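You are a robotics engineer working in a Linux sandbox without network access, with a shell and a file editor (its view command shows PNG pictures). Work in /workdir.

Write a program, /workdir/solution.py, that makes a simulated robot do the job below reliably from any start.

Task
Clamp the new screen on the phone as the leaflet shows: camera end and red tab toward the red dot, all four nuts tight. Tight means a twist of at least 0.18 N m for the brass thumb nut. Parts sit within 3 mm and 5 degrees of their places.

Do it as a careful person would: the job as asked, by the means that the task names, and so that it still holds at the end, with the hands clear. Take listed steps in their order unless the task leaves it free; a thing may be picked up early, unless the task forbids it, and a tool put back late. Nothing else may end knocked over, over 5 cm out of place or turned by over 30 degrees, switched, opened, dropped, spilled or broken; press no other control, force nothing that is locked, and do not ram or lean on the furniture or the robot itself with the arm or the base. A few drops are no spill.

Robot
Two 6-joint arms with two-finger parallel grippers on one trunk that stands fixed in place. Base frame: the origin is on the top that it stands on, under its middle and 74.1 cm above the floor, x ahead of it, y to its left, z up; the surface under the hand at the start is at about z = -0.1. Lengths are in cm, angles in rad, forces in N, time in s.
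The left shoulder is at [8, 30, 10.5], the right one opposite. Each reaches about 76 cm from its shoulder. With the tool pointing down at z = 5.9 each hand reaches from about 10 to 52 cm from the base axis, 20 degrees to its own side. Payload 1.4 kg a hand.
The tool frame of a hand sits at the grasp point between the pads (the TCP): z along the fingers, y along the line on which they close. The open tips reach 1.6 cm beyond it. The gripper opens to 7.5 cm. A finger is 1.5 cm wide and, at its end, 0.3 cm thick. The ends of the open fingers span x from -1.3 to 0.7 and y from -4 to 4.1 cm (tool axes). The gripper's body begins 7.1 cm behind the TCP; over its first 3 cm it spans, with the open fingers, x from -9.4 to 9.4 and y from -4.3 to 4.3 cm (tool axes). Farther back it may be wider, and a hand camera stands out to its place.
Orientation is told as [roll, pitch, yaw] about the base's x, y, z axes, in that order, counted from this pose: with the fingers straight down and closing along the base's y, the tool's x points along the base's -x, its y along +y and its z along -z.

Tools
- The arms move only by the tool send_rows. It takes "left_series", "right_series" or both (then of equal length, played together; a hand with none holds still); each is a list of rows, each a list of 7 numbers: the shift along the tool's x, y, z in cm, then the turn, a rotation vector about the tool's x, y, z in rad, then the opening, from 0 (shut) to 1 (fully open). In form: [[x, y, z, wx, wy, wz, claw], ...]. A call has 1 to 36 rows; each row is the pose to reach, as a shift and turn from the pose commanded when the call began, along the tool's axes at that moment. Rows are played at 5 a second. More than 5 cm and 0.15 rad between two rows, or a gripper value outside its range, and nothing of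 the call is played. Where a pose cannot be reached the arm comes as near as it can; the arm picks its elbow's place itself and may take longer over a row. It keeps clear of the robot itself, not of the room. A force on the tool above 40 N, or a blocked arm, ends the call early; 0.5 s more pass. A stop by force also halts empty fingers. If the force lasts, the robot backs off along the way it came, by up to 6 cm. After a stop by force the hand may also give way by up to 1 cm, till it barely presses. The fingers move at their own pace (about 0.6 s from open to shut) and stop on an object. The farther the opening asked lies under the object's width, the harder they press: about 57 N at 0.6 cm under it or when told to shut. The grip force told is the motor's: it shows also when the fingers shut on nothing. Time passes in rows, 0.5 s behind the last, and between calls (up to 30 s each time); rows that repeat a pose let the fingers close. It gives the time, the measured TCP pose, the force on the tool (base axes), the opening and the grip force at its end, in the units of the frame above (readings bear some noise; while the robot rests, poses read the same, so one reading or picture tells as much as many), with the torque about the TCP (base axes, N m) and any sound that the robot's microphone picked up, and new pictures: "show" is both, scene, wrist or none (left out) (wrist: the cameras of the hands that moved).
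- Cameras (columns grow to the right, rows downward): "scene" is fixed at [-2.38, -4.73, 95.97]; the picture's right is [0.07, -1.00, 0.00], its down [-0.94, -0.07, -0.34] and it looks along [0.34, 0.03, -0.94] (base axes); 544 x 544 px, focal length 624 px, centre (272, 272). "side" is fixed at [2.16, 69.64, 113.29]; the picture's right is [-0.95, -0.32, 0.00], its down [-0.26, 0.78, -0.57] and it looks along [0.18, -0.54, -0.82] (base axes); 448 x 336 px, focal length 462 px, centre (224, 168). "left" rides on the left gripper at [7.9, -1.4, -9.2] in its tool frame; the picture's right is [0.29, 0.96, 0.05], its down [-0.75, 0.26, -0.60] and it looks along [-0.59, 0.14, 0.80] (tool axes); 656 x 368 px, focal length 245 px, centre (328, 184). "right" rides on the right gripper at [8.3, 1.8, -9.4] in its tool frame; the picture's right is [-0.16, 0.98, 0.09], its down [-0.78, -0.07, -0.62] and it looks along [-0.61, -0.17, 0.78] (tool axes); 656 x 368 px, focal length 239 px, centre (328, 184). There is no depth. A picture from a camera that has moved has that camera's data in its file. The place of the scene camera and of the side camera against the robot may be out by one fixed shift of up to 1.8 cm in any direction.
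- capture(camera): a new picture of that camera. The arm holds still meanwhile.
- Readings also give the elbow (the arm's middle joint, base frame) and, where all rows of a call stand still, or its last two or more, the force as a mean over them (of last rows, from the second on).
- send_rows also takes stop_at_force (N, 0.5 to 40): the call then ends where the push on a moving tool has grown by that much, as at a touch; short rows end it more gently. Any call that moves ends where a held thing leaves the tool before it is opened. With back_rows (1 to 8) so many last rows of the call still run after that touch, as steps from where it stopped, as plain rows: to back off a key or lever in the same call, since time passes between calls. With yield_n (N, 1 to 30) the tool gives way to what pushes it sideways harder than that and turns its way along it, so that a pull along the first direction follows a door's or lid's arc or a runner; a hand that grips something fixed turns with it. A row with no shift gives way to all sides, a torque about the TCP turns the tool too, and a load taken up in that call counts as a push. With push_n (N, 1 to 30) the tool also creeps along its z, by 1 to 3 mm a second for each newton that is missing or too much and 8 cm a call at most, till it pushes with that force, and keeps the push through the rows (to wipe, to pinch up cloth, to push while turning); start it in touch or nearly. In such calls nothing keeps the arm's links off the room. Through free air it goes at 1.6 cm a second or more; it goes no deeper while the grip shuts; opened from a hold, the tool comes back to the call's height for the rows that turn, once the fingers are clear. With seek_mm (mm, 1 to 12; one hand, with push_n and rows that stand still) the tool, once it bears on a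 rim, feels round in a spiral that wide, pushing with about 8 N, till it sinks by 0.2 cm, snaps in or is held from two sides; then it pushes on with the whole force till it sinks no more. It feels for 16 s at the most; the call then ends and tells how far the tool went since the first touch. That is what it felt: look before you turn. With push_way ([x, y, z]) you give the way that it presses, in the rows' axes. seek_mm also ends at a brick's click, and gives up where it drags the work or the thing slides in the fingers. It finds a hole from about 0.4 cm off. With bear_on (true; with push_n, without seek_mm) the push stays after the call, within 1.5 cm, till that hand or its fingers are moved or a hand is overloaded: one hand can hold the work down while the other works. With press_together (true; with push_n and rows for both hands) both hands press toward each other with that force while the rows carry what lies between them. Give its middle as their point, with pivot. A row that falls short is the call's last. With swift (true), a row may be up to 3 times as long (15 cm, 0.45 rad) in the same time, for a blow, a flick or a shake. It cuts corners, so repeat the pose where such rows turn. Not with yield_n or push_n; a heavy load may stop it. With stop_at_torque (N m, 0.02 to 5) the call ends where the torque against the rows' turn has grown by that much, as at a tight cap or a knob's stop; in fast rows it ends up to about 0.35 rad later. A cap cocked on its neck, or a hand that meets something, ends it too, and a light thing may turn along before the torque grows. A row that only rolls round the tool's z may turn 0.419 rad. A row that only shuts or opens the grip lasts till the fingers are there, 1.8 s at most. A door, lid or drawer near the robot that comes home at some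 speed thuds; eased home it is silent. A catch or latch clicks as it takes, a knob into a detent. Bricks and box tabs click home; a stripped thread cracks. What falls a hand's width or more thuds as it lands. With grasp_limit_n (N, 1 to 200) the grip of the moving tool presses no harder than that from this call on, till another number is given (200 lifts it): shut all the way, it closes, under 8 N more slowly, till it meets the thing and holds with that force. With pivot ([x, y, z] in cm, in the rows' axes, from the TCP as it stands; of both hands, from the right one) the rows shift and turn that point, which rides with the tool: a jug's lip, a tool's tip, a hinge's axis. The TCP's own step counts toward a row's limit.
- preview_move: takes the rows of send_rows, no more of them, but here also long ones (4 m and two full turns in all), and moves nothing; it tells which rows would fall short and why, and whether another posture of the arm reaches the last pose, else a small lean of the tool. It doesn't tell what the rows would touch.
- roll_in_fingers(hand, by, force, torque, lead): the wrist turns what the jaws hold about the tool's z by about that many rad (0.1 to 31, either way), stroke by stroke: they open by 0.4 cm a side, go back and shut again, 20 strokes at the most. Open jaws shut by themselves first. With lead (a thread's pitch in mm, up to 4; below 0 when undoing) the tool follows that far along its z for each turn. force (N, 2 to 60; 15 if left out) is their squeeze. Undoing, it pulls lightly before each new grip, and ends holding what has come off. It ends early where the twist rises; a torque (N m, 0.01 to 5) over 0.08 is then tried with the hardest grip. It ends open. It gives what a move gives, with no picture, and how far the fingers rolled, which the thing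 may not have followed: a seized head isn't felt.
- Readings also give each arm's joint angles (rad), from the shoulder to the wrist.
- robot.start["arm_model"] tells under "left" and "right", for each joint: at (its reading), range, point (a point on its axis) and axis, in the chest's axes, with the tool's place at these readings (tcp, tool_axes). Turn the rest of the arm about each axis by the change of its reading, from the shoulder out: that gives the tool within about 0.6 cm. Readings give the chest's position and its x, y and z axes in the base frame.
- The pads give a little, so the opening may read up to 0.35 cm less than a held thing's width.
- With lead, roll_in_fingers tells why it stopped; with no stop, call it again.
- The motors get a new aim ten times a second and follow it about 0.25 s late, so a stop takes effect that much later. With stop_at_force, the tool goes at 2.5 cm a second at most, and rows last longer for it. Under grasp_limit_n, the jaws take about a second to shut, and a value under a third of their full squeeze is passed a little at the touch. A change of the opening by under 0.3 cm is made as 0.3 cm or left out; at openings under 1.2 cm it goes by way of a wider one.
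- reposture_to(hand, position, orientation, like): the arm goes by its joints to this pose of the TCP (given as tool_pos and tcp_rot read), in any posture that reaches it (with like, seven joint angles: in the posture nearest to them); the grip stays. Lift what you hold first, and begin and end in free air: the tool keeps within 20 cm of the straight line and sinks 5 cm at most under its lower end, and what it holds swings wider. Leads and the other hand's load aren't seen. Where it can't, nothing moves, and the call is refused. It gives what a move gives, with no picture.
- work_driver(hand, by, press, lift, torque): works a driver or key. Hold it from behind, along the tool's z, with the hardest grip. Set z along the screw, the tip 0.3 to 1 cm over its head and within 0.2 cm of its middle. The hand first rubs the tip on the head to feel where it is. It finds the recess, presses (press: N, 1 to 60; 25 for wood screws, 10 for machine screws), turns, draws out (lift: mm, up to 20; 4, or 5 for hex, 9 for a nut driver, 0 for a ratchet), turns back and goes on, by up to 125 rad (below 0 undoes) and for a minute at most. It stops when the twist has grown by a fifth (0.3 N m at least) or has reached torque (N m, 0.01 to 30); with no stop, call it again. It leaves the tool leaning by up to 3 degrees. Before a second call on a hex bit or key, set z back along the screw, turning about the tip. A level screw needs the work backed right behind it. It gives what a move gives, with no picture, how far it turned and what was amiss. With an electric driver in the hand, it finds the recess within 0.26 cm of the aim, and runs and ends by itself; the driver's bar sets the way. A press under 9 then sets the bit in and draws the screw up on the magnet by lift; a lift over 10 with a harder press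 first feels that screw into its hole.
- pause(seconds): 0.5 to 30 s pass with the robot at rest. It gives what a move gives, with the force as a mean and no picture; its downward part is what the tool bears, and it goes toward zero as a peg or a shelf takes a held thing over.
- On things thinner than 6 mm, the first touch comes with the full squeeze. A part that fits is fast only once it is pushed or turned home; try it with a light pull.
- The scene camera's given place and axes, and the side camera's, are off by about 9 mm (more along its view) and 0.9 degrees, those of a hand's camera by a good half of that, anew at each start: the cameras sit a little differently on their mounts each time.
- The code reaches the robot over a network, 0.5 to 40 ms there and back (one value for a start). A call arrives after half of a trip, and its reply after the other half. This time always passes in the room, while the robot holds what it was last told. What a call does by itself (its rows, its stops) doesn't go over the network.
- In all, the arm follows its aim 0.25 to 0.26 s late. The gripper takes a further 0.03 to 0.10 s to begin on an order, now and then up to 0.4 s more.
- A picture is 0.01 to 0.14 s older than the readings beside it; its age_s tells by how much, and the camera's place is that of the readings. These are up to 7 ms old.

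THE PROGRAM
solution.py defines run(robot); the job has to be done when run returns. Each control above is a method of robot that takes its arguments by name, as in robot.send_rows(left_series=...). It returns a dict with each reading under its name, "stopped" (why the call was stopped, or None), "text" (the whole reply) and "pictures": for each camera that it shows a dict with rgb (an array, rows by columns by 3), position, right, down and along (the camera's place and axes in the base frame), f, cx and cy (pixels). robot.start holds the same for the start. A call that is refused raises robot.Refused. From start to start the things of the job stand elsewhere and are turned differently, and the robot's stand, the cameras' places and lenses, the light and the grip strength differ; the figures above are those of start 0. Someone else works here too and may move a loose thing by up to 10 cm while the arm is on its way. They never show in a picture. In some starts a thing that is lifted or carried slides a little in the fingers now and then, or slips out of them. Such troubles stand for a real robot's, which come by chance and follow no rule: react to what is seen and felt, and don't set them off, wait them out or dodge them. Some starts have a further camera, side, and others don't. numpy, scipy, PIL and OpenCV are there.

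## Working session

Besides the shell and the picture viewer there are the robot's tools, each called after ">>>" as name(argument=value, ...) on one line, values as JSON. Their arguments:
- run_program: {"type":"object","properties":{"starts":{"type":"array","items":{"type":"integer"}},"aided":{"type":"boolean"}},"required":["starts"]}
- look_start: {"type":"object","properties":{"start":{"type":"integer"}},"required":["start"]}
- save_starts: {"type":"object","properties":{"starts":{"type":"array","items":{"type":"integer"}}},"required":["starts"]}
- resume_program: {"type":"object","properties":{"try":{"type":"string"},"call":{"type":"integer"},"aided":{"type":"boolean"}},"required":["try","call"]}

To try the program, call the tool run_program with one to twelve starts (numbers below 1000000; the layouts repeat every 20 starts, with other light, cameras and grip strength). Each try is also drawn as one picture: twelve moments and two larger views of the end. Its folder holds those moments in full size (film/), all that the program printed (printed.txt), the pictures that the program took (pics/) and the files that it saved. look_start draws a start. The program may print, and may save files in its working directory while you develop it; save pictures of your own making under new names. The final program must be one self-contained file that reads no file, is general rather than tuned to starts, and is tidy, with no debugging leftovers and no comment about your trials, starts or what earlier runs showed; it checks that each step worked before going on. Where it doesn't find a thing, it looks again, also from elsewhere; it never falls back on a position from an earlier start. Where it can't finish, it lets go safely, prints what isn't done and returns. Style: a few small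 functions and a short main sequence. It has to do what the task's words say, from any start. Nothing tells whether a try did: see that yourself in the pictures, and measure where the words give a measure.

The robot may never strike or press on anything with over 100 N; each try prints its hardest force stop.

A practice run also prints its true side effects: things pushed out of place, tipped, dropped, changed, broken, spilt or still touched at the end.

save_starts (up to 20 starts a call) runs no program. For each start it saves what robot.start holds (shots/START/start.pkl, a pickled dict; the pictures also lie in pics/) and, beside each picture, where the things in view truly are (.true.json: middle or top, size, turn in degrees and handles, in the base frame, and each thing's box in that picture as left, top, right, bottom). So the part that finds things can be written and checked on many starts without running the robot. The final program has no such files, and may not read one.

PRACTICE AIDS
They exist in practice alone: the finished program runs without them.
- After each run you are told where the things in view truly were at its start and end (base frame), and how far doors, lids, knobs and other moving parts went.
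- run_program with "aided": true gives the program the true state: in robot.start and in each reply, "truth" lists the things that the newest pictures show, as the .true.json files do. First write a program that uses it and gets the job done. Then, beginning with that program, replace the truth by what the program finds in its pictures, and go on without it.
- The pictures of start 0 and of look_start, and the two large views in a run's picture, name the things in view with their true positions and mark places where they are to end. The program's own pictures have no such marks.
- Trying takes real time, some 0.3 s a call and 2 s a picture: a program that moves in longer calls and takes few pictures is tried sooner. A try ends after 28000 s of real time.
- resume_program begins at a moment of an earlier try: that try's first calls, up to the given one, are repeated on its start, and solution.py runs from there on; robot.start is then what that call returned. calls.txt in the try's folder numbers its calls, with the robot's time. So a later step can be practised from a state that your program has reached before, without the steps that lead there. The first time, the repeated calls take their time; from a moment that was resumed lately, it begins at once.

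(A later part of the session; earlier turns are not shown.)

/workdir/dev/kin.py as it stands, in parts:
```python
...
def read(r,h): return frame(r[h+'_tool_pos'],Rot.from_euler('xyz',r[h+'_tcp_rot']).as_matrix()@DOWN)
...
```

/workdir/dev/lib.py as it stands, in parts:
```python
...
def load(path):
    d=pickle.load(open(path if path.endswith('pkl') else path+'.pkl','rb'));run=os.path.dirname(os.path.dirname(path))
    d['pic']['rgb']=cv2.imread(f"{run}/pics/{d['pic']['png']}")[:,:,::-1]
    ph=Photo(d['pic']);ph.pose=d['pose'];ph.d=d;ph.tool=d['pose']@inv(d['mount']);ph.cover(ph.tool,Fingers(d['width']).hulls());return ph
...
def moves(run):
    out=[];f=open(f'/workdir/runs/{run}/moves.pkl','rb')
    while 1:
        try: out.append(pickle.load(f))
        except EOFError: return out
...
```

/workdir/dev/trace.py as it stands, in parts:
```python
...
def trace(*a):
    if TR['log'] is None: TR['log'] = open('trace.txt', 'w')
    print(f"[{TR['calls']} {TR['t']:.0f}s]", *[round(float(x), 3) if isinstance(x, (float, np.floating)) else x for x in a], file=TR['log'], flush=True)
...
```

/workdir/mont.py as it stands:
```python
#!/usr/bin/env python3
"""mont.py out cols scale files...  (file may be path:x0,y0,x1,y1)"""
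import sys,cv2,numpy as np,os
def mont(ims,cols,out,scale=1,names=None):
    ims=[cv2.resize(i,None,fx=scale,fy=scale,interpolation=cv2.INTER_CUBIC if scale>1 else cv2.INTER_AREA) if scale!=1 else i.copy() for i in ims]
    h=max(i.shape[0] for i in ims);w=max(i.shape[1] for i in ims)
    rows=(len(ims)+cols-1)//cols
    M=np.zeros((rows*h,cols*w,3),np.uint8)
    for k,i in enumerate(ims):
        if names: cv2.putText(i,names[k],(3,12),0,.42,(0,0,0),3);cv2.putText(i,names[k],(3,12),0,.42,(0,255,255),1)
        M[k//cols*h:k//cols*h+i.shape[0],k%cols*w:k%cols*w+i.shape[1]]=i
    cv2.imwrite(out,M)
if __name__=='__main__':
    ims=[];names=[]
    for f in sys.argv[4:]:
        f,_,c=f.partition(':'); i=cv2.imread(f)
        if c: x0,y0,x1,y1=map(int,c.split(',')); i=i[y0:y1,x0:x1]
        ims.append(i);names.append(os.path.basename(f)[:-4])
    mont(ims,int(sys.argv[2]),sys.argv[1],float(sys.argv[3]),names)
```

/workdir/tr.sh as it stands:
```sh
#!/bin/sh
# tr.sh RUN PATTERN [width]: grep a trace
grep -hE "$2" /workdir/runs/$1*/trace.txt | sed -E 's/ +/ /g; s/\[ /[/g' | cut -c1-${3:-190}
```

View /workdir/runs/026_start4/film.png

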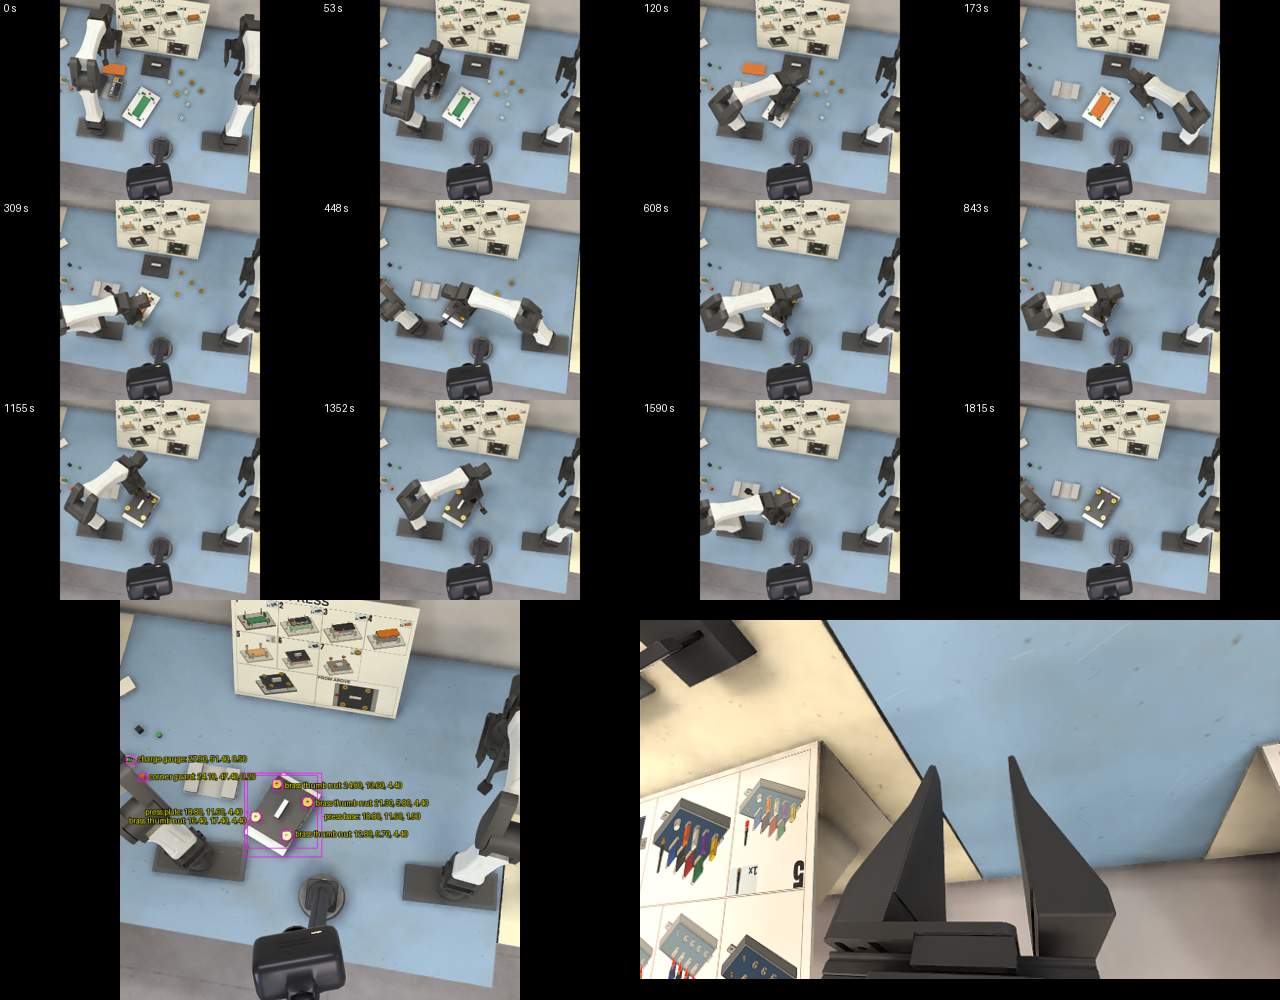

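```bash
cd /workdir && for s in 4 9 0; do d=runs/026_start$s; echo $s $(ls $d/pics/*.png | wc -l) $(stat -c %y $(ls $d/dbg/*.pkl | head -1) | cut -c12-19) $(stat -c %y $d/trace.txt | cut -c12-19); done; stat -c %y solution.py; du -sh runs; df -h . | tail -1; ./tr.sh 026_start13 'see screen|sweep screen|PLAN screen' | head -8;  ./tr.sh 026_start0 'PLAN nut|SEATED nut|THREAD|TROUBLE|see nut|laid' | head -40; grep -A14 STOP runs/026_start9/trace.txt | head -3;  ./tr.sh 026_start9 '^\[39[1-5] .*(PLAN|mv)'
```

```text
4 165 19:26:32 20:09:18
9 162 19:26:32 19:55:58
0 287 19:26:32 21:30:42
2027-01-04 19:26:08.331735669 +0000
1.1G	runs
/dev/vda        252G  2.7G   79G   4% /
[21 38s] sweep screen [(0.61, [21.5, 31.5])]
[23 47s] sweep screen [(0.86, [21.3, 31.5]), (0.6, [22.9, 29.9])]
[51 78s] sweep screen [(0.57, [21.4, 31.7])]
[51 78s] PLAN screen 3.854 left -0.2 ([21.3, 31.5], 15, -0.0) ([19.8, -4.1], 37, 1.3) (0, 0, 1.3)
[53 83s] see screen 0.422 96 [1.94 0.64 6.64 0.1 -9.4 14.07] [([20.9, 31.5, 0.9], -173.0, 0)]
[55 86s] sweep screen [(0.86, [21.4, 31.5]), (0.58, [22.3, -4.5])]
[55 86s] PLAN screen 5.852 left -0.2 ([21.4, 31.5], 15, -0.0) ([19.8, -4.1], 37, 1.3) (0, 0, 1.3)
[57 90s] see screen 0.403 94 [2.44 0.29 6.74 0.22 -10.99 13.24] [([20.9, 31.5, 0.9], -173.0, 0)]
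[96 141s] TROUBLE the sleeve is not where it was
[294 361s] PLAN nut 1.367 right 0 ([36.3, -11.2], 36, -0.2) ([24.5, -1.6], 34, 1.8) (5.029, 4.623, 3.56)
[297 373s] see nut 0.876 65 [-10.57 -3.69 -0.28 0.28 0.9 0. ] [([36.5, -11.2, 0.5], 141.0, 0)]
[299 375s] see nut 0.731 54 [-0.91 0.05 -0.2 0.75 1.87 0. ] [([36.5, -11.2, 0.5], 141.0, 0)]
[322 407s] THREAD -2.247 -0.154
[325 410s] SEATED nut 0.664 55 [0.37 -0.22 5.16 2.94 4.18 0. ] [([25.0, -1.2, 5.6], 57.0, 0)]
[328 415s] PLAN nut 18.354 right 0.68 ([61.7, -15.3], 58, 0.9) ([34.0, -30.0], 28, 0.0) None
[330 441s] see nut 0.565 42 [-11.13 -17.04 0.59 -1.77 -5.68 -0. ] [([61.8, -15.3, 0.5], 41.0, 0)]
[332 444s] see nut 0.453 33 [11.46 -3.63 1.46 -1.27 -3.63 -0. ] [([61.8, -15.3, 0.5], 41.0, 0)]
[332 444s] TROUBLE the nut is not where it was
[334 448s] PLAN nut 1.691 right 0 ([44.5, -9.6], 44, 0.3) ([18.2, 4.1], 36, 1.8) (5.029, -4.623, 3.56)
[336 453s] see nut 0.791 60 [-8.18 -0.07 -0.02 0.28 0.45 0. ] [([44.7, -9.6, 0.5], 28.0, 0)]
[338 454s] see nut 0.736 54 [-1.5 -1.42 0.06 -0.32 -0.86 0. ] [([44.7, -9.6, 0.5], 28.0, 0)]
[364 490s] THREAD -2.157 2.468
[367 493s] SEATED nut 0.095 9 [-0.01 0.01 4.02 -0.01 -0.25 0. ] [([19.3, 3.7, 5.4], -81.0, 35)]
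[370 498s] PLAN nut 7.444 right 0 ([44.5, -13.8], 42, -0.0) ([37.0, -6.0], 39, 0.1) None
[372 502s] see nut 0.853 62 [-10.33 -5.06 -0.3 0.43 0.46 0. ] [([44.7, -13.9, 0.5], 37.0, 0)]
[374 504s] see nut 0.737 55 [-0.96 0.26 -0.26 0.32 1.33 0. ] [([44.7, -13.9, 0.5], 37.0, 0)]
[389 520s] laid 0.268
[394 527s] PLAN nut 21.024 right 0.68 ([61.5, -15.3], 57, 0.9) ([13.0, -3.0], 28, -0.1) None
[396 553s] see nut 0.583 42 [-13.42 -15.61 0.75 -1.94 -6.06 -0. ] [([61.6, -15.3, 0.5], 41.0, 0)]
[398 556s] see nut 0.359 34 [4.4 -3. 1.3 0.3 -7.31 -0. ] [([61.6, -15.3, 0.5], 41.0, 0)]
[398 556s] TROUBLE the nut is not where it was
[400 560s] PLAN nut 2.584 left 0 ([37.6, -5.2], 47, 1.2) ([24.4, 11.0], 26, 1.8) (-5.029, -4.623, 3.56)
[402 566s] see nut 0.881 64 [-7.28 -3.8 0.35 1.57 -2.6 -0. ] [([37.8, -5.2, 0.5], 60.0, 0)]
[404 568s] see nut 0.655 51 [-0.15 -0.7 0.47 1.37 -1.22 0. ] [([37.8, -5.2, 0.5], 60.0, 0)]
[426 597s] THREAD 0.507 -0.296
[429 600s] SEATED nut 0.785 60 [-0.12 -0.2 6.46 2.86 -3.93 0. ] [([24.6, 11.4, 5.6], -124.0, 0)]
[433 612s] PLAN nut 23.259 right 0.68 ([61.4, -15.3], 57, 0.9) ([13.0, -3.0], 28, -0.1) None
[435 638s] see nut 0.558 41 [-15.12 -15.61 0.65 -1.28 -2.79 -0. ] [([61.6, -15.3, 0.5], 41.0, 0)]
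[437 640s] see nut 0.669 49 [-0.58 0.36 2.03 -2.34 -8.82 -0. ] [([61.6, -15.3, 0.5], 41.0, 0)]
[453 662s] laid 0.039
[456 665s] PLAN nut 1.302 left 0 ([13.0, -2.6], 33, 0.2) ([30.8, 5.2], 35, 1.8) (-5.029, 4.623, 3.56)
[459 675s] see nut 0.838 61 [15.58 -11.2 1.06 0.24 -4.42 0. ] [([13.0, -3.8, 0.5], 46.0, 0)]
[461 677s] see nut 0.636 47 [0.22 -1.16 0.86 -0.08 -3.75 -0. ] [([13.0, -3.8, 0.5], 46.0, 0)]
[484 710s] THREAD 0.539 -0.409
[487 712s] SEATED nut 0.779 56 [0.21 0.52 6.7 -7.14 1.53 -0. ] [([31.1, 5.8, 5.6], -46.0, 0)]
[576 966s] TROUBLE the right arm was stopped (stopped in row 25 (right hand): the held thing left the tool; the commanded pose is now the measured one)
[813 1481s] TROUBLE the left arm was stopped (stopped in row 12 (left hand): the held thing left the tool; the commanded pose is now the measured one)
[1174 2039s] TROUBLE a nut does not get tight
[393 528s] STOP t: 527.5
left_tool_pos: [15.55, 32.63, 11.78]
left_tcp_rot: [0.033, 0.011, -0.024]
[391 520s] PLAN nut 1.612 left 0 ([11.2, 15.4], 16, 0.4) ([32.1, 9.3], 33, 1.8) (5.029, 4.623, 3.56)
[392 525s] mv r [30.16 -35.28 11.69] lag [9 10 -23 13 -13 -12] F [-1.7, 1.0, -0.8] w 4.01 0.0 
[393 528s] mv l [16.06 31.88 11.61] lag [0 0 0 0 0 0] F [1.5, 1.7, 2.4] w 4.01 0.0 [('left hand out of reach, approached as far as the arm can', "row 10 (row 10: the arm would meet the robot
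[395 531s] mv l [20.51 48.52 11.65] lag [-4 3 -20 1 -10 20] F [-0.7, -2.2, -2.5] w 4.01 0.0 
```

```bash
cd /workdir && ./mont.py v/a.png 2 0.6 runs/026_start13/dbg/0053_l.jpg runs/026_start0/dbg/0330_r.jpg runs/026_start0/dbg/0332_r.jpg runs/026_start0/dbg/0367_r.jpg runs/026_start9/dbg/0211_*.jpg runs/026_start4/dbg/0178_*.jpg; ./tr.sh 026_start0 '^\[(5[4-9][0-9]|79[0-9]|80[0-9]|81[0-9]) .*(NUT|turned|centred|TROUBLE)' 150 | head -36
```

```text
[540 867s] NUT 0.572 37 [0.03 0.02 2.4 ] hand [0.12 0.35 20.89] [([25.0, -1.2, 5.2], 147.0, 0)]
[541 868s] centred [1.58 -0.21 20.63]
[544 879s] turned [-1.28 1.9 17.94] 2.11 0.09
[548 890s] NUT 0.561 36 [0.04 0.02 2.03] hand [-0.36 -0.44 20.7 ] [([25.0, -1.2, 5.2], -77.0, 0)]
[549 891s] centred [0.36 0.15 20.21]
[552 902s] turned [-1.91 1.64 18.22] 2.11 0.11
[556 912s] NUT 0.602 37 [0.06 0.02 1.37] hand [0.65 0.35 21.19] [([25.0, -1.2, 5.1], 57.0, 0)]
[557 913s] centred [1.65 -0.98 19.81]
[560 924s] turned [13.77 2.11 17.38] 1.56 0.08
[564 935s] NUT 0.496 35 [0.03 0.02 1.35] hand [-2.44 -0.89 22.69] [([25.0, -1.2, 5.1], 33.0, 0)]
[565 936s] centred [-1.22 -0.57 19.91]
[568 947s] turned [2.26 1.48 18.07] 2.21 0.23
[572 958s] NUT 0.556 38 [0.04 0.01 1.3 ] hand [-2. -1. 22.12] [([25.0, -1.2, 5.1], 31.0, 0)]
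[573 959s] centred [-1.22 -0.35 20.25]
[576 966s] TROUBLE the right arm was stopped (stopped in row 25 (right hand): the held thing left the tool; the commanded pose is now the measured one
[580 979s] NUT 0.842 47 [0.06 0.05 0.87] hand [-0.46 -2.86 51.81] [([25.0, -1.2, 5.1], 31.0, 0)]
[582 982s] centred [-0.04 1.65 19.98]
[586 987s] turned [2.06 -1.03 18.68] 2.07 0.39
[591 1000s] NUT 0.404 24 [0. -0.03 3.83] hand [-4.8 -9.53 46.98] [([24.6, 11.4, 5.6], -124.0, 0)]
[593 1003s] centred [-4.8 -5.73 18.01]
[596 1014s] turned [-9.25 -2.48 19.16] 2.11 0.08
[793 1429s] NUT 0.149 9 [0. -0. 1.33] hand [-12.21 -8.82 16.58] [([31.0, 5.9, 5.2], -63.0, 0)]
[794 1430s] centred [-8.48 -6.87 17.65]
[797 1441s] turned [-10.27 -0.68 18.29] 2.18 0.08
[801 1452s] NUT 0.195 14 [0. -0.01 1.47] hand [-13.01 -8.86 15.83] [([31.0, 5.9, 5.1], 96.0, 0)]
[802 1453s] centred [-7.49 -6.68 17.93]
[805 1464s] turned [-11.96 -0.06 19.4 ] 2.11 0.07
[809 1475s] NUT 0.248 16 [0. -0.02 1.25] hand [-10.41 -8.25 15.88] [([31.0, 5.9, 5.1], -121.0, 0)]
[810 1476s] centred [-8.13 -5.55 18.44]
[813 1481s] TROUBLE the left arm was stopped (stopped in row 12 (left hand): the held thing left the tool; the commanded pose is now the measured one)
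[817 1492s] NUT 0.468 27 [0. 0.05 0.85] hand [-3.27 -0.5 52.82] [([31.0, 5.9, 5.1], -150.0, 0)]
[819 1495s] centred [-0.57 0.82 21.65]
```

View /workdir/v/a.png

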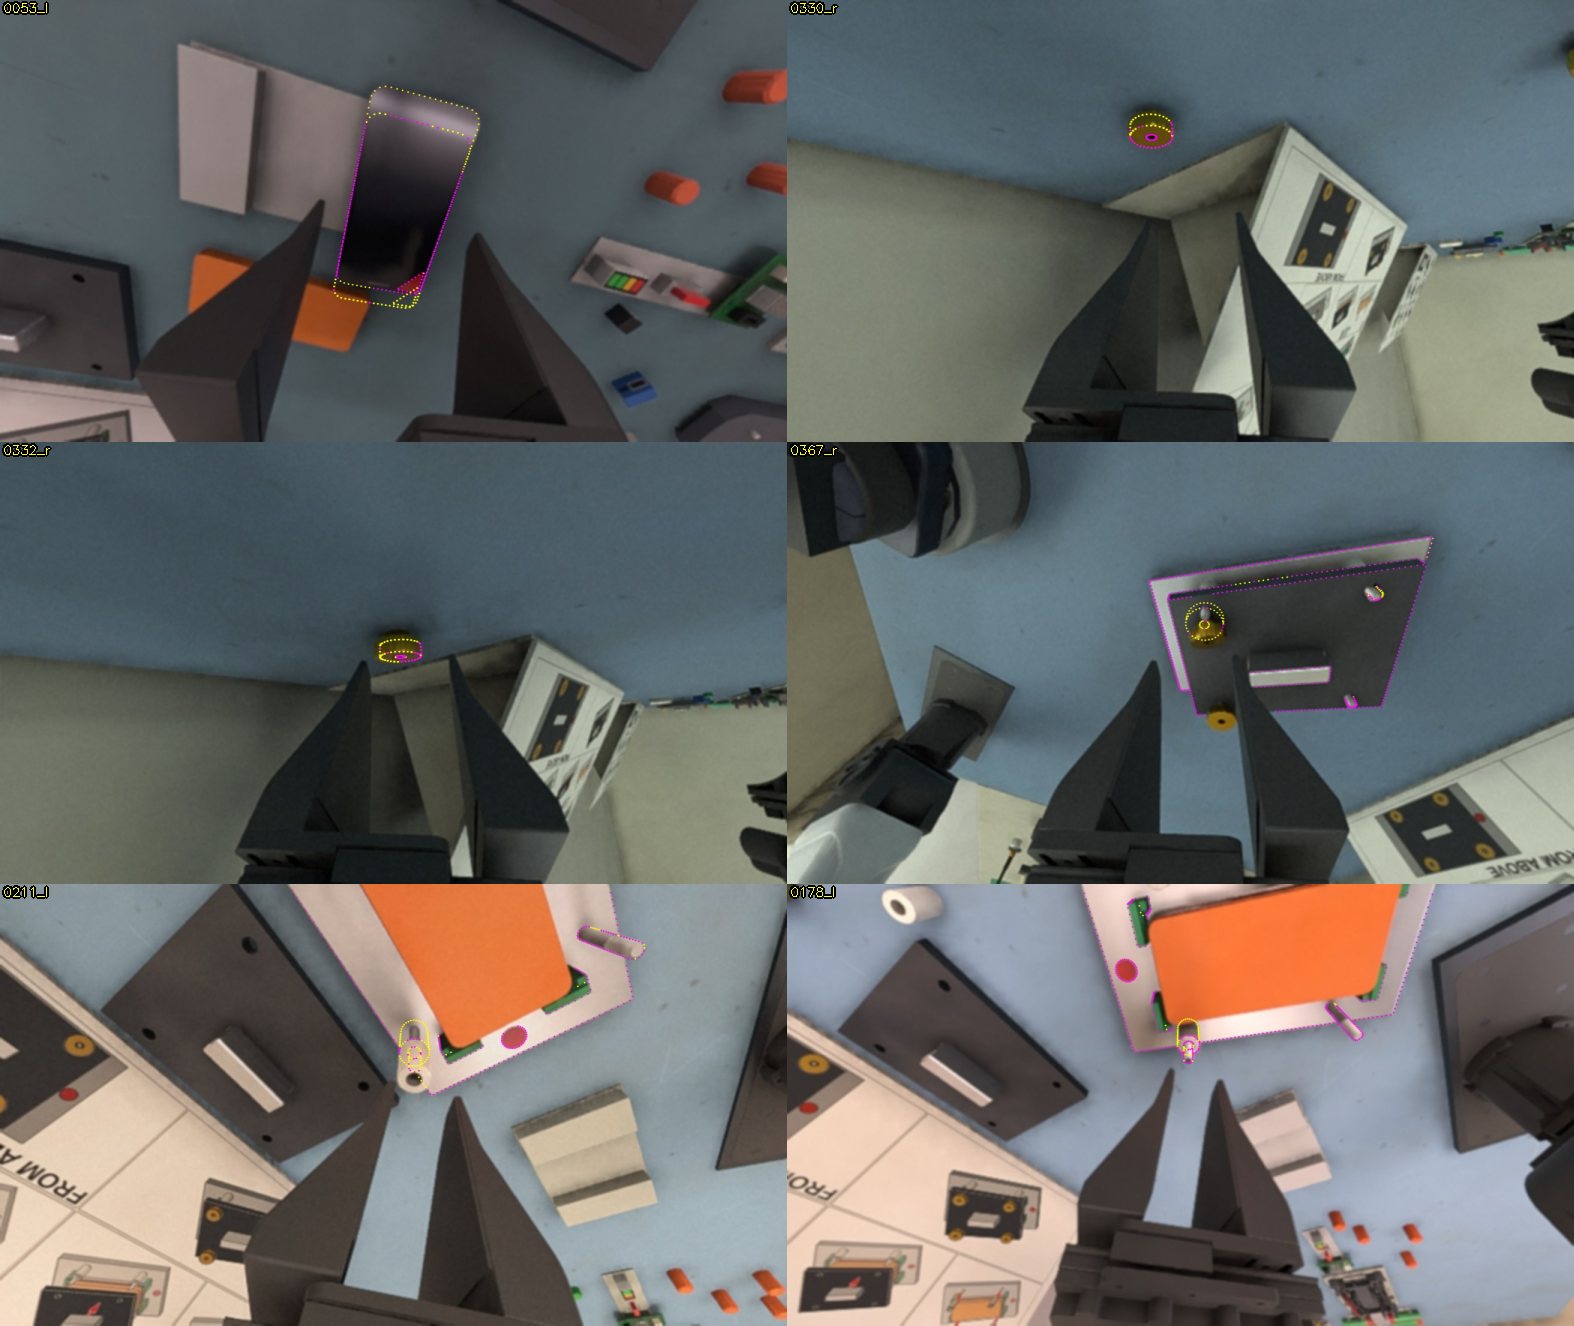

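```bash
cd /workdir
./tr.sh 026_start0 '^\[(59[0-9]|60[0-9]) ' 130 | head -34; cat > dev/g1.py <<'EOF'
exec(open('/workdir/dev/lib.py').read())
for run in sys.argv[1:]:
    M=moves(run)
    for side in('left','right'):
        m=[x for x in M if x[1]==side and x[0]<480]
        A=np.array([x[2] for x in m]);J=np.array([x[3] for x in m]);L=(A-J)[1:]*1e3;D=np.diff(J,axis=0)*1e3
        small=abs(D).max(1)<120
        print(run,side,' '.join('[%4.0f %4.0f]'%tuple(np.median(L[small&(D[:,j]*s>4),j]) if (small&(D[:,j]*s>4)).any() else 0 for s in(-1,1)) for j in range(6)))
EOF
python3 dev/g1.py 026_start0 026_start4 026_start9 026_start13
```

```text
[590 1000s] mv l [23.28 10.91 9.2 ] lag [-22 21 -10 -19 12 5] F [1.2, 0.3, 1.6] w 3.98 0.0 
[591 1000s] base 0.786 92
[591 1000s] base2 0.0 0 [0. 0. 0. -0. -0. 0.]
[591 1000s] survey miss [-0.79 -1.88 -0.73 3.53 0.9 -8.01]
[591 1000s] NUT 0.404 24 [0. -0.03 3.83] hand [-4.8 -9.53 46.98] [([24.6, 11.4, 5.6], -124.0, 0)]
[592 1002s] mv l [23.6 10.77 7.92] lag [-31 14 -6 -17 24 6] F [1.0, 0.3, 2.3] w 3.98 0.1 
[593 1003s] mv l [23.63 10.75 6.32] lag [-35 14 -4 -14 30 -15] F [-0.7, -0.3, 2.0] w 3.98 0.0 
[593 1003s] centred [-4.8 -5.73 18.01]
[594 1004s] mv l [24.07 9.97 6.26] lag [-23 11 -5 28 3 -10] F [2.1, 2.0, 1.7] w 2.18 14.1 
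[595 1012s] mv l [24.89 11.3 6.48] lag [-7 -29 3 18 -63 -57] F [8.0, 0.9, -2.0] w 2.11 16.4 
[596 1014s] mv l [25.15 11.03 6.49] lag [-23 -29 2 38 -66 -47] F [5.8, 0.0, -2.1] w 2.11 16.1 
[596 1014s] turned [-9.25 -2.48 19.16] 2.11 0.08
[597 1015s] mv l [23.89 10.59 6.34] lag [-29 -8 -1 -7 33 -2] F [3.3, -2.1, 1.6] w 3.91 0.1 
[598 1023s] mv l [23.27 10.61 6.55] lag [-40 -18 -6 3 6 35] F [2.2, -2.6, 0.8] w 3.91 0.0 
[599 1024s] mv l [23.36 10.36 6.67] lag [-28 -16 -3 13 10 15] F [2.9, -2.0, 0.3] w 3.91 0.1 
[600 1024s] base 0.752 85
[600 1024s] base2 0.0 0 [0. 0. 0. 0. 0. 0.]
[600 1024s] survey miss [-0.75 0.07 -0.25 -0.74 -2.6 -3.44]
[600 1024s] NUT 0.446 24 [-0.01 0.06 3.07] hand [-9.37 -7.43 21.46] [([24.6, 11.4, 5.5], 6.0, 0)]
[601 1026s] mv l [23.6 10.52 6.46] lag [-42 14 -13 -17 19 6] F [-1.8, 0.7, 0.2] w 3.91 0.0 
[601 1026s] centred [-6.93 -6.19 19.5 ]
[602 1027s] mv l [23.99 9.82 6.39] lag [-22 11 -10 24 3 -4] F [1.0, 2.1, 0.7] w 2.18 10.4 
[603 1035s] mv l [25.04 11.44 6.53] lag [-4 -23 2 13 -68 -55] F [7.6, 0.8, -0.3] w 2.11 16.5 
[604 1036s] mv l [25.32 11.1 6.53] lag [-22 -19 -4 41 -73 -45] F [6.7, -0.5, -1.2] w 2.11 16.4 
[604 1036s] turned [-10.73 -1.69 19.57] 2.11 0.06
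[605 1038s] mv l [24.41 10.7 6.39] lag [-23 -13 -4 -2 23 -2] F [0.5, -0.6, -0.7] w 3.91 0.0 
[606 1045s] mv l [23.58 10.37 6.5 ] lag [-40 -22 0 8 6 32] F [2.0, -2.2, 0.4] w 3.91 0.2 
[607 1047s] mv l [23.5 10.3 6.63] lag [-29 -13 -3 13 7 13] F [3.5, -1.2, 0.8] w 3.91 0.1 
[608 1047s] base 0.788 92
[608 1047s] base2 0.0 0 [-0. -0. 0. 0. 0. 0.]
[608 1047s] survey miss [-0.51 -0.09 -0.36 -1.14 -1.38 -1.75]
[608 1047s] NUT 0.481 29 [0.01 0.02 2.66] hand [-9.52 -5.66 21.35] [([24.6, 11.4, 5.4], 143.0, 0)]
[609 1048s] mv l [23.77 10.53 6.53] lag [-39 16 -12 -14 16 7] F [-0.7, 0.3, 1.2] w 3.91 0.0 
[609 1048s] centred [-6.23 -4.47 20.42]
026_start0 left [  -7   12] [ -26   19] [ -17   14] [ -15   13] [ -14   17] [ -17   18]
026_start0 right [ -10   10] [ -28   20] [ -17   16] [ -17   12] [ -14   13] [ -16   17]
026_start4 left [  -7    8] [ -16   15] [ -16   15] [ -14   10] [ -13   17] [ -12   17]
026_start4 right [   5   12] [ -43    1] [ -19   25] [ -11   27] [ -22   -0] [ -23   13]
026_start9 left [  -5   10] [ -18   19] [ -19   16] [ -16   12] [ -13   13] [ -12   14]
026_start9 right [  -7    2] [ -28   17] [ -15   15] [ -15   12] [ -16   11] [ -13   15]
026_start13 left [  11   10] [ -31   16] [   0   14] [ -14   14] [ -18   12] [  -2   18]
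026_start13 right [   0    0] [   0    0] [   0    0] [   0    0] [   0    0] [   0    0]
```

```bash
cd /workdir && ./tr.sh 026_start4 '^\[(5[0-9]|6[0-9]) ' 170 | grep -v "sweep \(pad\|sl\|pl\|nut\)" | head -28; ./tr.sh 026_start9 '^\[(19[0-9]|20[0-9]) .*(sink|DIP|off)' 150; for s in 4 9 0; do ./tr.sh 026_start$s 'sink' | awk '{printf "%s ", $4}'; echo; done
```

```text
[50 80s] mv l [27.01 34.05 4.85] lag [-8 15 13 -20 -5 -28] F [-0.2, -0.5, 1.9] w 7.14 0.1 
[51 80s] see screen 0.78 129 [3.54 3.41 7.96 -3.86 -4.67 -39.26] [([27.3, 34.0, 0.8], 164.0, 0)]
[52 82s] mv l [26.96 33.99 3.38] lag [5 12 14 -10 -4 -25] F [-0.4, 0.6, 1.3] w 7.14 0.1 
[53 82s] see screen 0.704 125 [0.08 0.26 -0.03 0.29 -0.44 0.23] [([27.3, 34.0, 0.8], 164.0, 0)]
[54 84s] mv l [26.6 33.95 2.2 ] lag [4 18 13 -13 -4 -19] F [0.0, 0.3, 1.9] w 7.14 0.1 
[54 84s] down [-0.71 0.71 0.36 -1.28 -0.83 -2.24]
[55 86s] mv l [26.58 33.95 2.14] lag [5 11 9 -10 -4 -7] F [0.8, -0.3, 0.2] w 5.43 10.5 
[56 87s] mv l [26.33 33.98 4.89] lag [2 -18 -19 14 0 1] F [0.2, 0.1, -2.9] w 5.43 10.9 
[57 87s] held 0.908 99 [0.09 -0.08 -0.11 -10.52 -1.35 -2.25] 5.864 [([27.0, 33.9, 3.6], 164.0, 0)]
[58 91s] mv l [18.35 11.92 5.63] lag [0 0 0 0 0 0] F [-0.3, -0.1, 0.0] w 3.72 0.1 [('stopped', 'stopped in row 13 (left hand): the held thing left the tool; the commanded
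[58 91s] STOP t: 91.3
[59 91s] TROUBLE the left arm was stopped (stopped in row 13 (left hand): the held thing left the tool; the commanded pose is now the measured one)
[60 95s] mv l [26.65 33.79 3.93] lag [-10 10 13 -13 -4 -23] F [0.4, 0.2, 2.0] w 0.0 23.5 
[61 96s] mv l [26.73 34.03 3.55] lag [-14 11 14 -9 -14 -22] F [0.1, -0.1, 1.3] w 0.0 23.2 
[62 97s] mv l [26.6 34.08 3.04] lag [-14 9 14 -9 -16 -14] F [0.0, -1.0, 3.1] w 0.0 23.8 
[63 98s] mv l [26.54 34.13 2.58] lag [-10 9 17 -14 -15 17] F [0.0, -0.4, 2.0] w 0.0 23.1 
[64 99s] mv l [26.58 34.08 2.38] lag [8 15 25 -26 -16 17] F [2.3, 1.7, 6.7] w 0.0 23.2 
[65 100s] mv l [26.53 34.06 2.4 ] lag [9 19 35 -47 -18 15] F [1.0, 2.5, 9.2] w 0.0 23.4 
[66 101s] mv l [26.53 34.06 2.4 ] lag [9 22 35 -46 -19 -11] F [0.1, 0.1, 10.6] w 0.0 22.9 
[66 101s] laid 0.248
[67 102s] mv l [26.44 33.62 2.4 ] lag [2 15 9 -16 10 -9] F [-0.4, -0.5, 6.8] w 0.99 0.1 
[68 104s] mv l [26.13 33.55 6.13] lag [-1 -15 -23 15 0 -1] F [-0.2, 0.4, -2.5] w 0.99 0.1 
[69 107s] mv l [20.87 48.46 11.72] lag [-5 6 -18 7 8 16] F [-2.2, -3.4, -2.7] w 0.99 0.1 
[69 107s] ===== bring screen
[191 277s] off [1.72 -2.35 53.22 -25.21 -10.13 -0.13]
[194 281s] DIP [0.01 0.88 -3.42 9.01 11.03 -44.72]
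[200 287s] sink 1.086 2.83
[202 288s] sink 1.102 2.83
[204 291s] sink 1.096 2.83
[206 293s] sink 1.08 2.83
[208 295s] sink 1.113 2.83
0.275 0.099 0.087 -0.61 0.826 0.872 -0.148 0.018 0.02 0.205 
0.355 0.174 -0.001 0.983 0.989 -0.149 1.086 1.102 1.096 1.08 1.113 -0.261 1.109 1.123 1.114 -0.144 0.175 
0.333 0.45 0.152 0.564 0.561 0.591 0.582 0.567 -0.163 0.764 0.774 -0.185 0.801 -0.1 1.88 0.235 
```

```bash
cd /workdir && cat > dev/g2.py <<'EOF'
exec(open('/workdir/dev/lib.py').read())
ims=[]
for n,(x,y) in (('0330_r',(303,109)),('0332_r',(333,172)),('0398_r',(333,172))):
    ph=load('/workdir/runs/026_start0/dbg/'+n);im=np.clip(ph.d['pic']['rgb'][y-30:y+30,x-40:x+40,::-1]*2.0,0,255).astype(np.uint8);ims.append(cv2.resize(im,None,fx=5,fy=5,interpolation=cv2.INTER_CUBIC))
cv2.imwrite('v/a.png',np.hstack(ims))
EOF
python3 dev/g2.py
```

```text
(no output)
```

View /workdir/v/a.png

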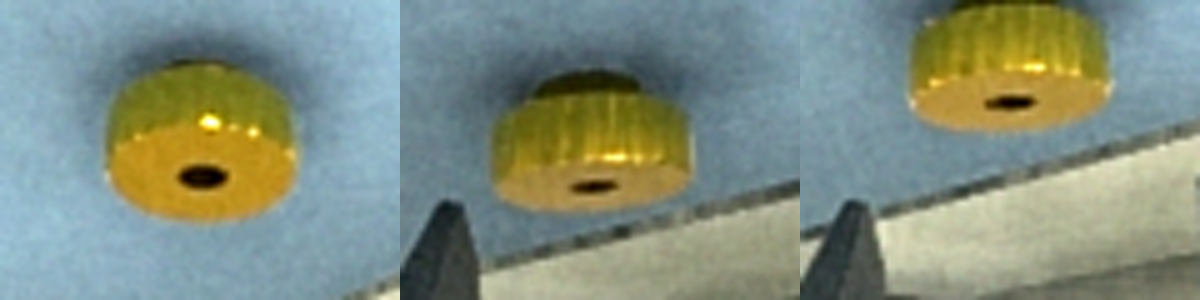

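```bash
cd /workdir && ./tr.sh 026_start4 '^\[7[0-9] .*(screen)' 170; grep -l "left the tool" runs/*/printed.txt runs/*/trace.txt 2>/dev/null | cut -d/ -f2 | sort -u | tr '\n' ' '; for s in 4 9 0; do ./tr.sh 026_start$s '  held' | awk '{gsub(/[][]/,""); if (($6*$6+$7*$7+$8*$8)>1.5 || $9*$9+$10*$10>900) print}' | cut -c1-140; done | head -30
```

```text
[70 107s] sweep screen [(0.81, [18.8, 11.8])]
[70 107s] PLAN screen 0.625 left 0 ([18.8, 11.8], 22, 0.5) ([18.2, 11.8], 22, 0.5) (0, 0, 1.3)
[72 112s] see screen 0.707 118 [6.73 3.31 18.2 -2.74 4.87 -33.37] [([18.8, 11.7, 1.8], 155.0, 0)]
[74 114s] see screen 0.795 121 [-0.89 -0.59 -0.02 -0.59 -2.82 3.97] [([18.8, 11.7, 1.8], 155.0, 0)]
013_start20 014_start13 016_start11 017_start0 020_start0 024_start0 025_start11 026_start0 026_start4 98 141s held 0.907 108 -0.09 -0.12 3.82 -2.05 -2.26 0.9  5.627 (36.3, 27.9, 2.4, -92.0, 1)
100 147s held 0.745 104 0.27 0.08 -2.39 -47.06 -30.74 -1.82 5.627 (18.7, 11.7, 4.2, 156.0, 4)
81 132s held 0.826 110 -1.82 0.15 0.03 -1.32 -14.9 4.  5.887 (18.4, 42.2, 4.2, -175.0, 1)
61 93s held 0.884 107 1.3 0.11 0.23 0.56 13.91 -4.12 5.851 (24.6, 5.2, 4.7, -131.0, 0)
63 94s held 0.789 96 -1.31 -0.11 -0.32 0.87 -12.42 4.1  5.849 (24.9, 4.9, 3.6, -131.0, 1)
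80 115s held 0.922 118 0.75 -0.05 4.21 -0.55 -3.13 -3.68 5.622 (41.9, 21.9, 2.9, -60.0, 1)
```

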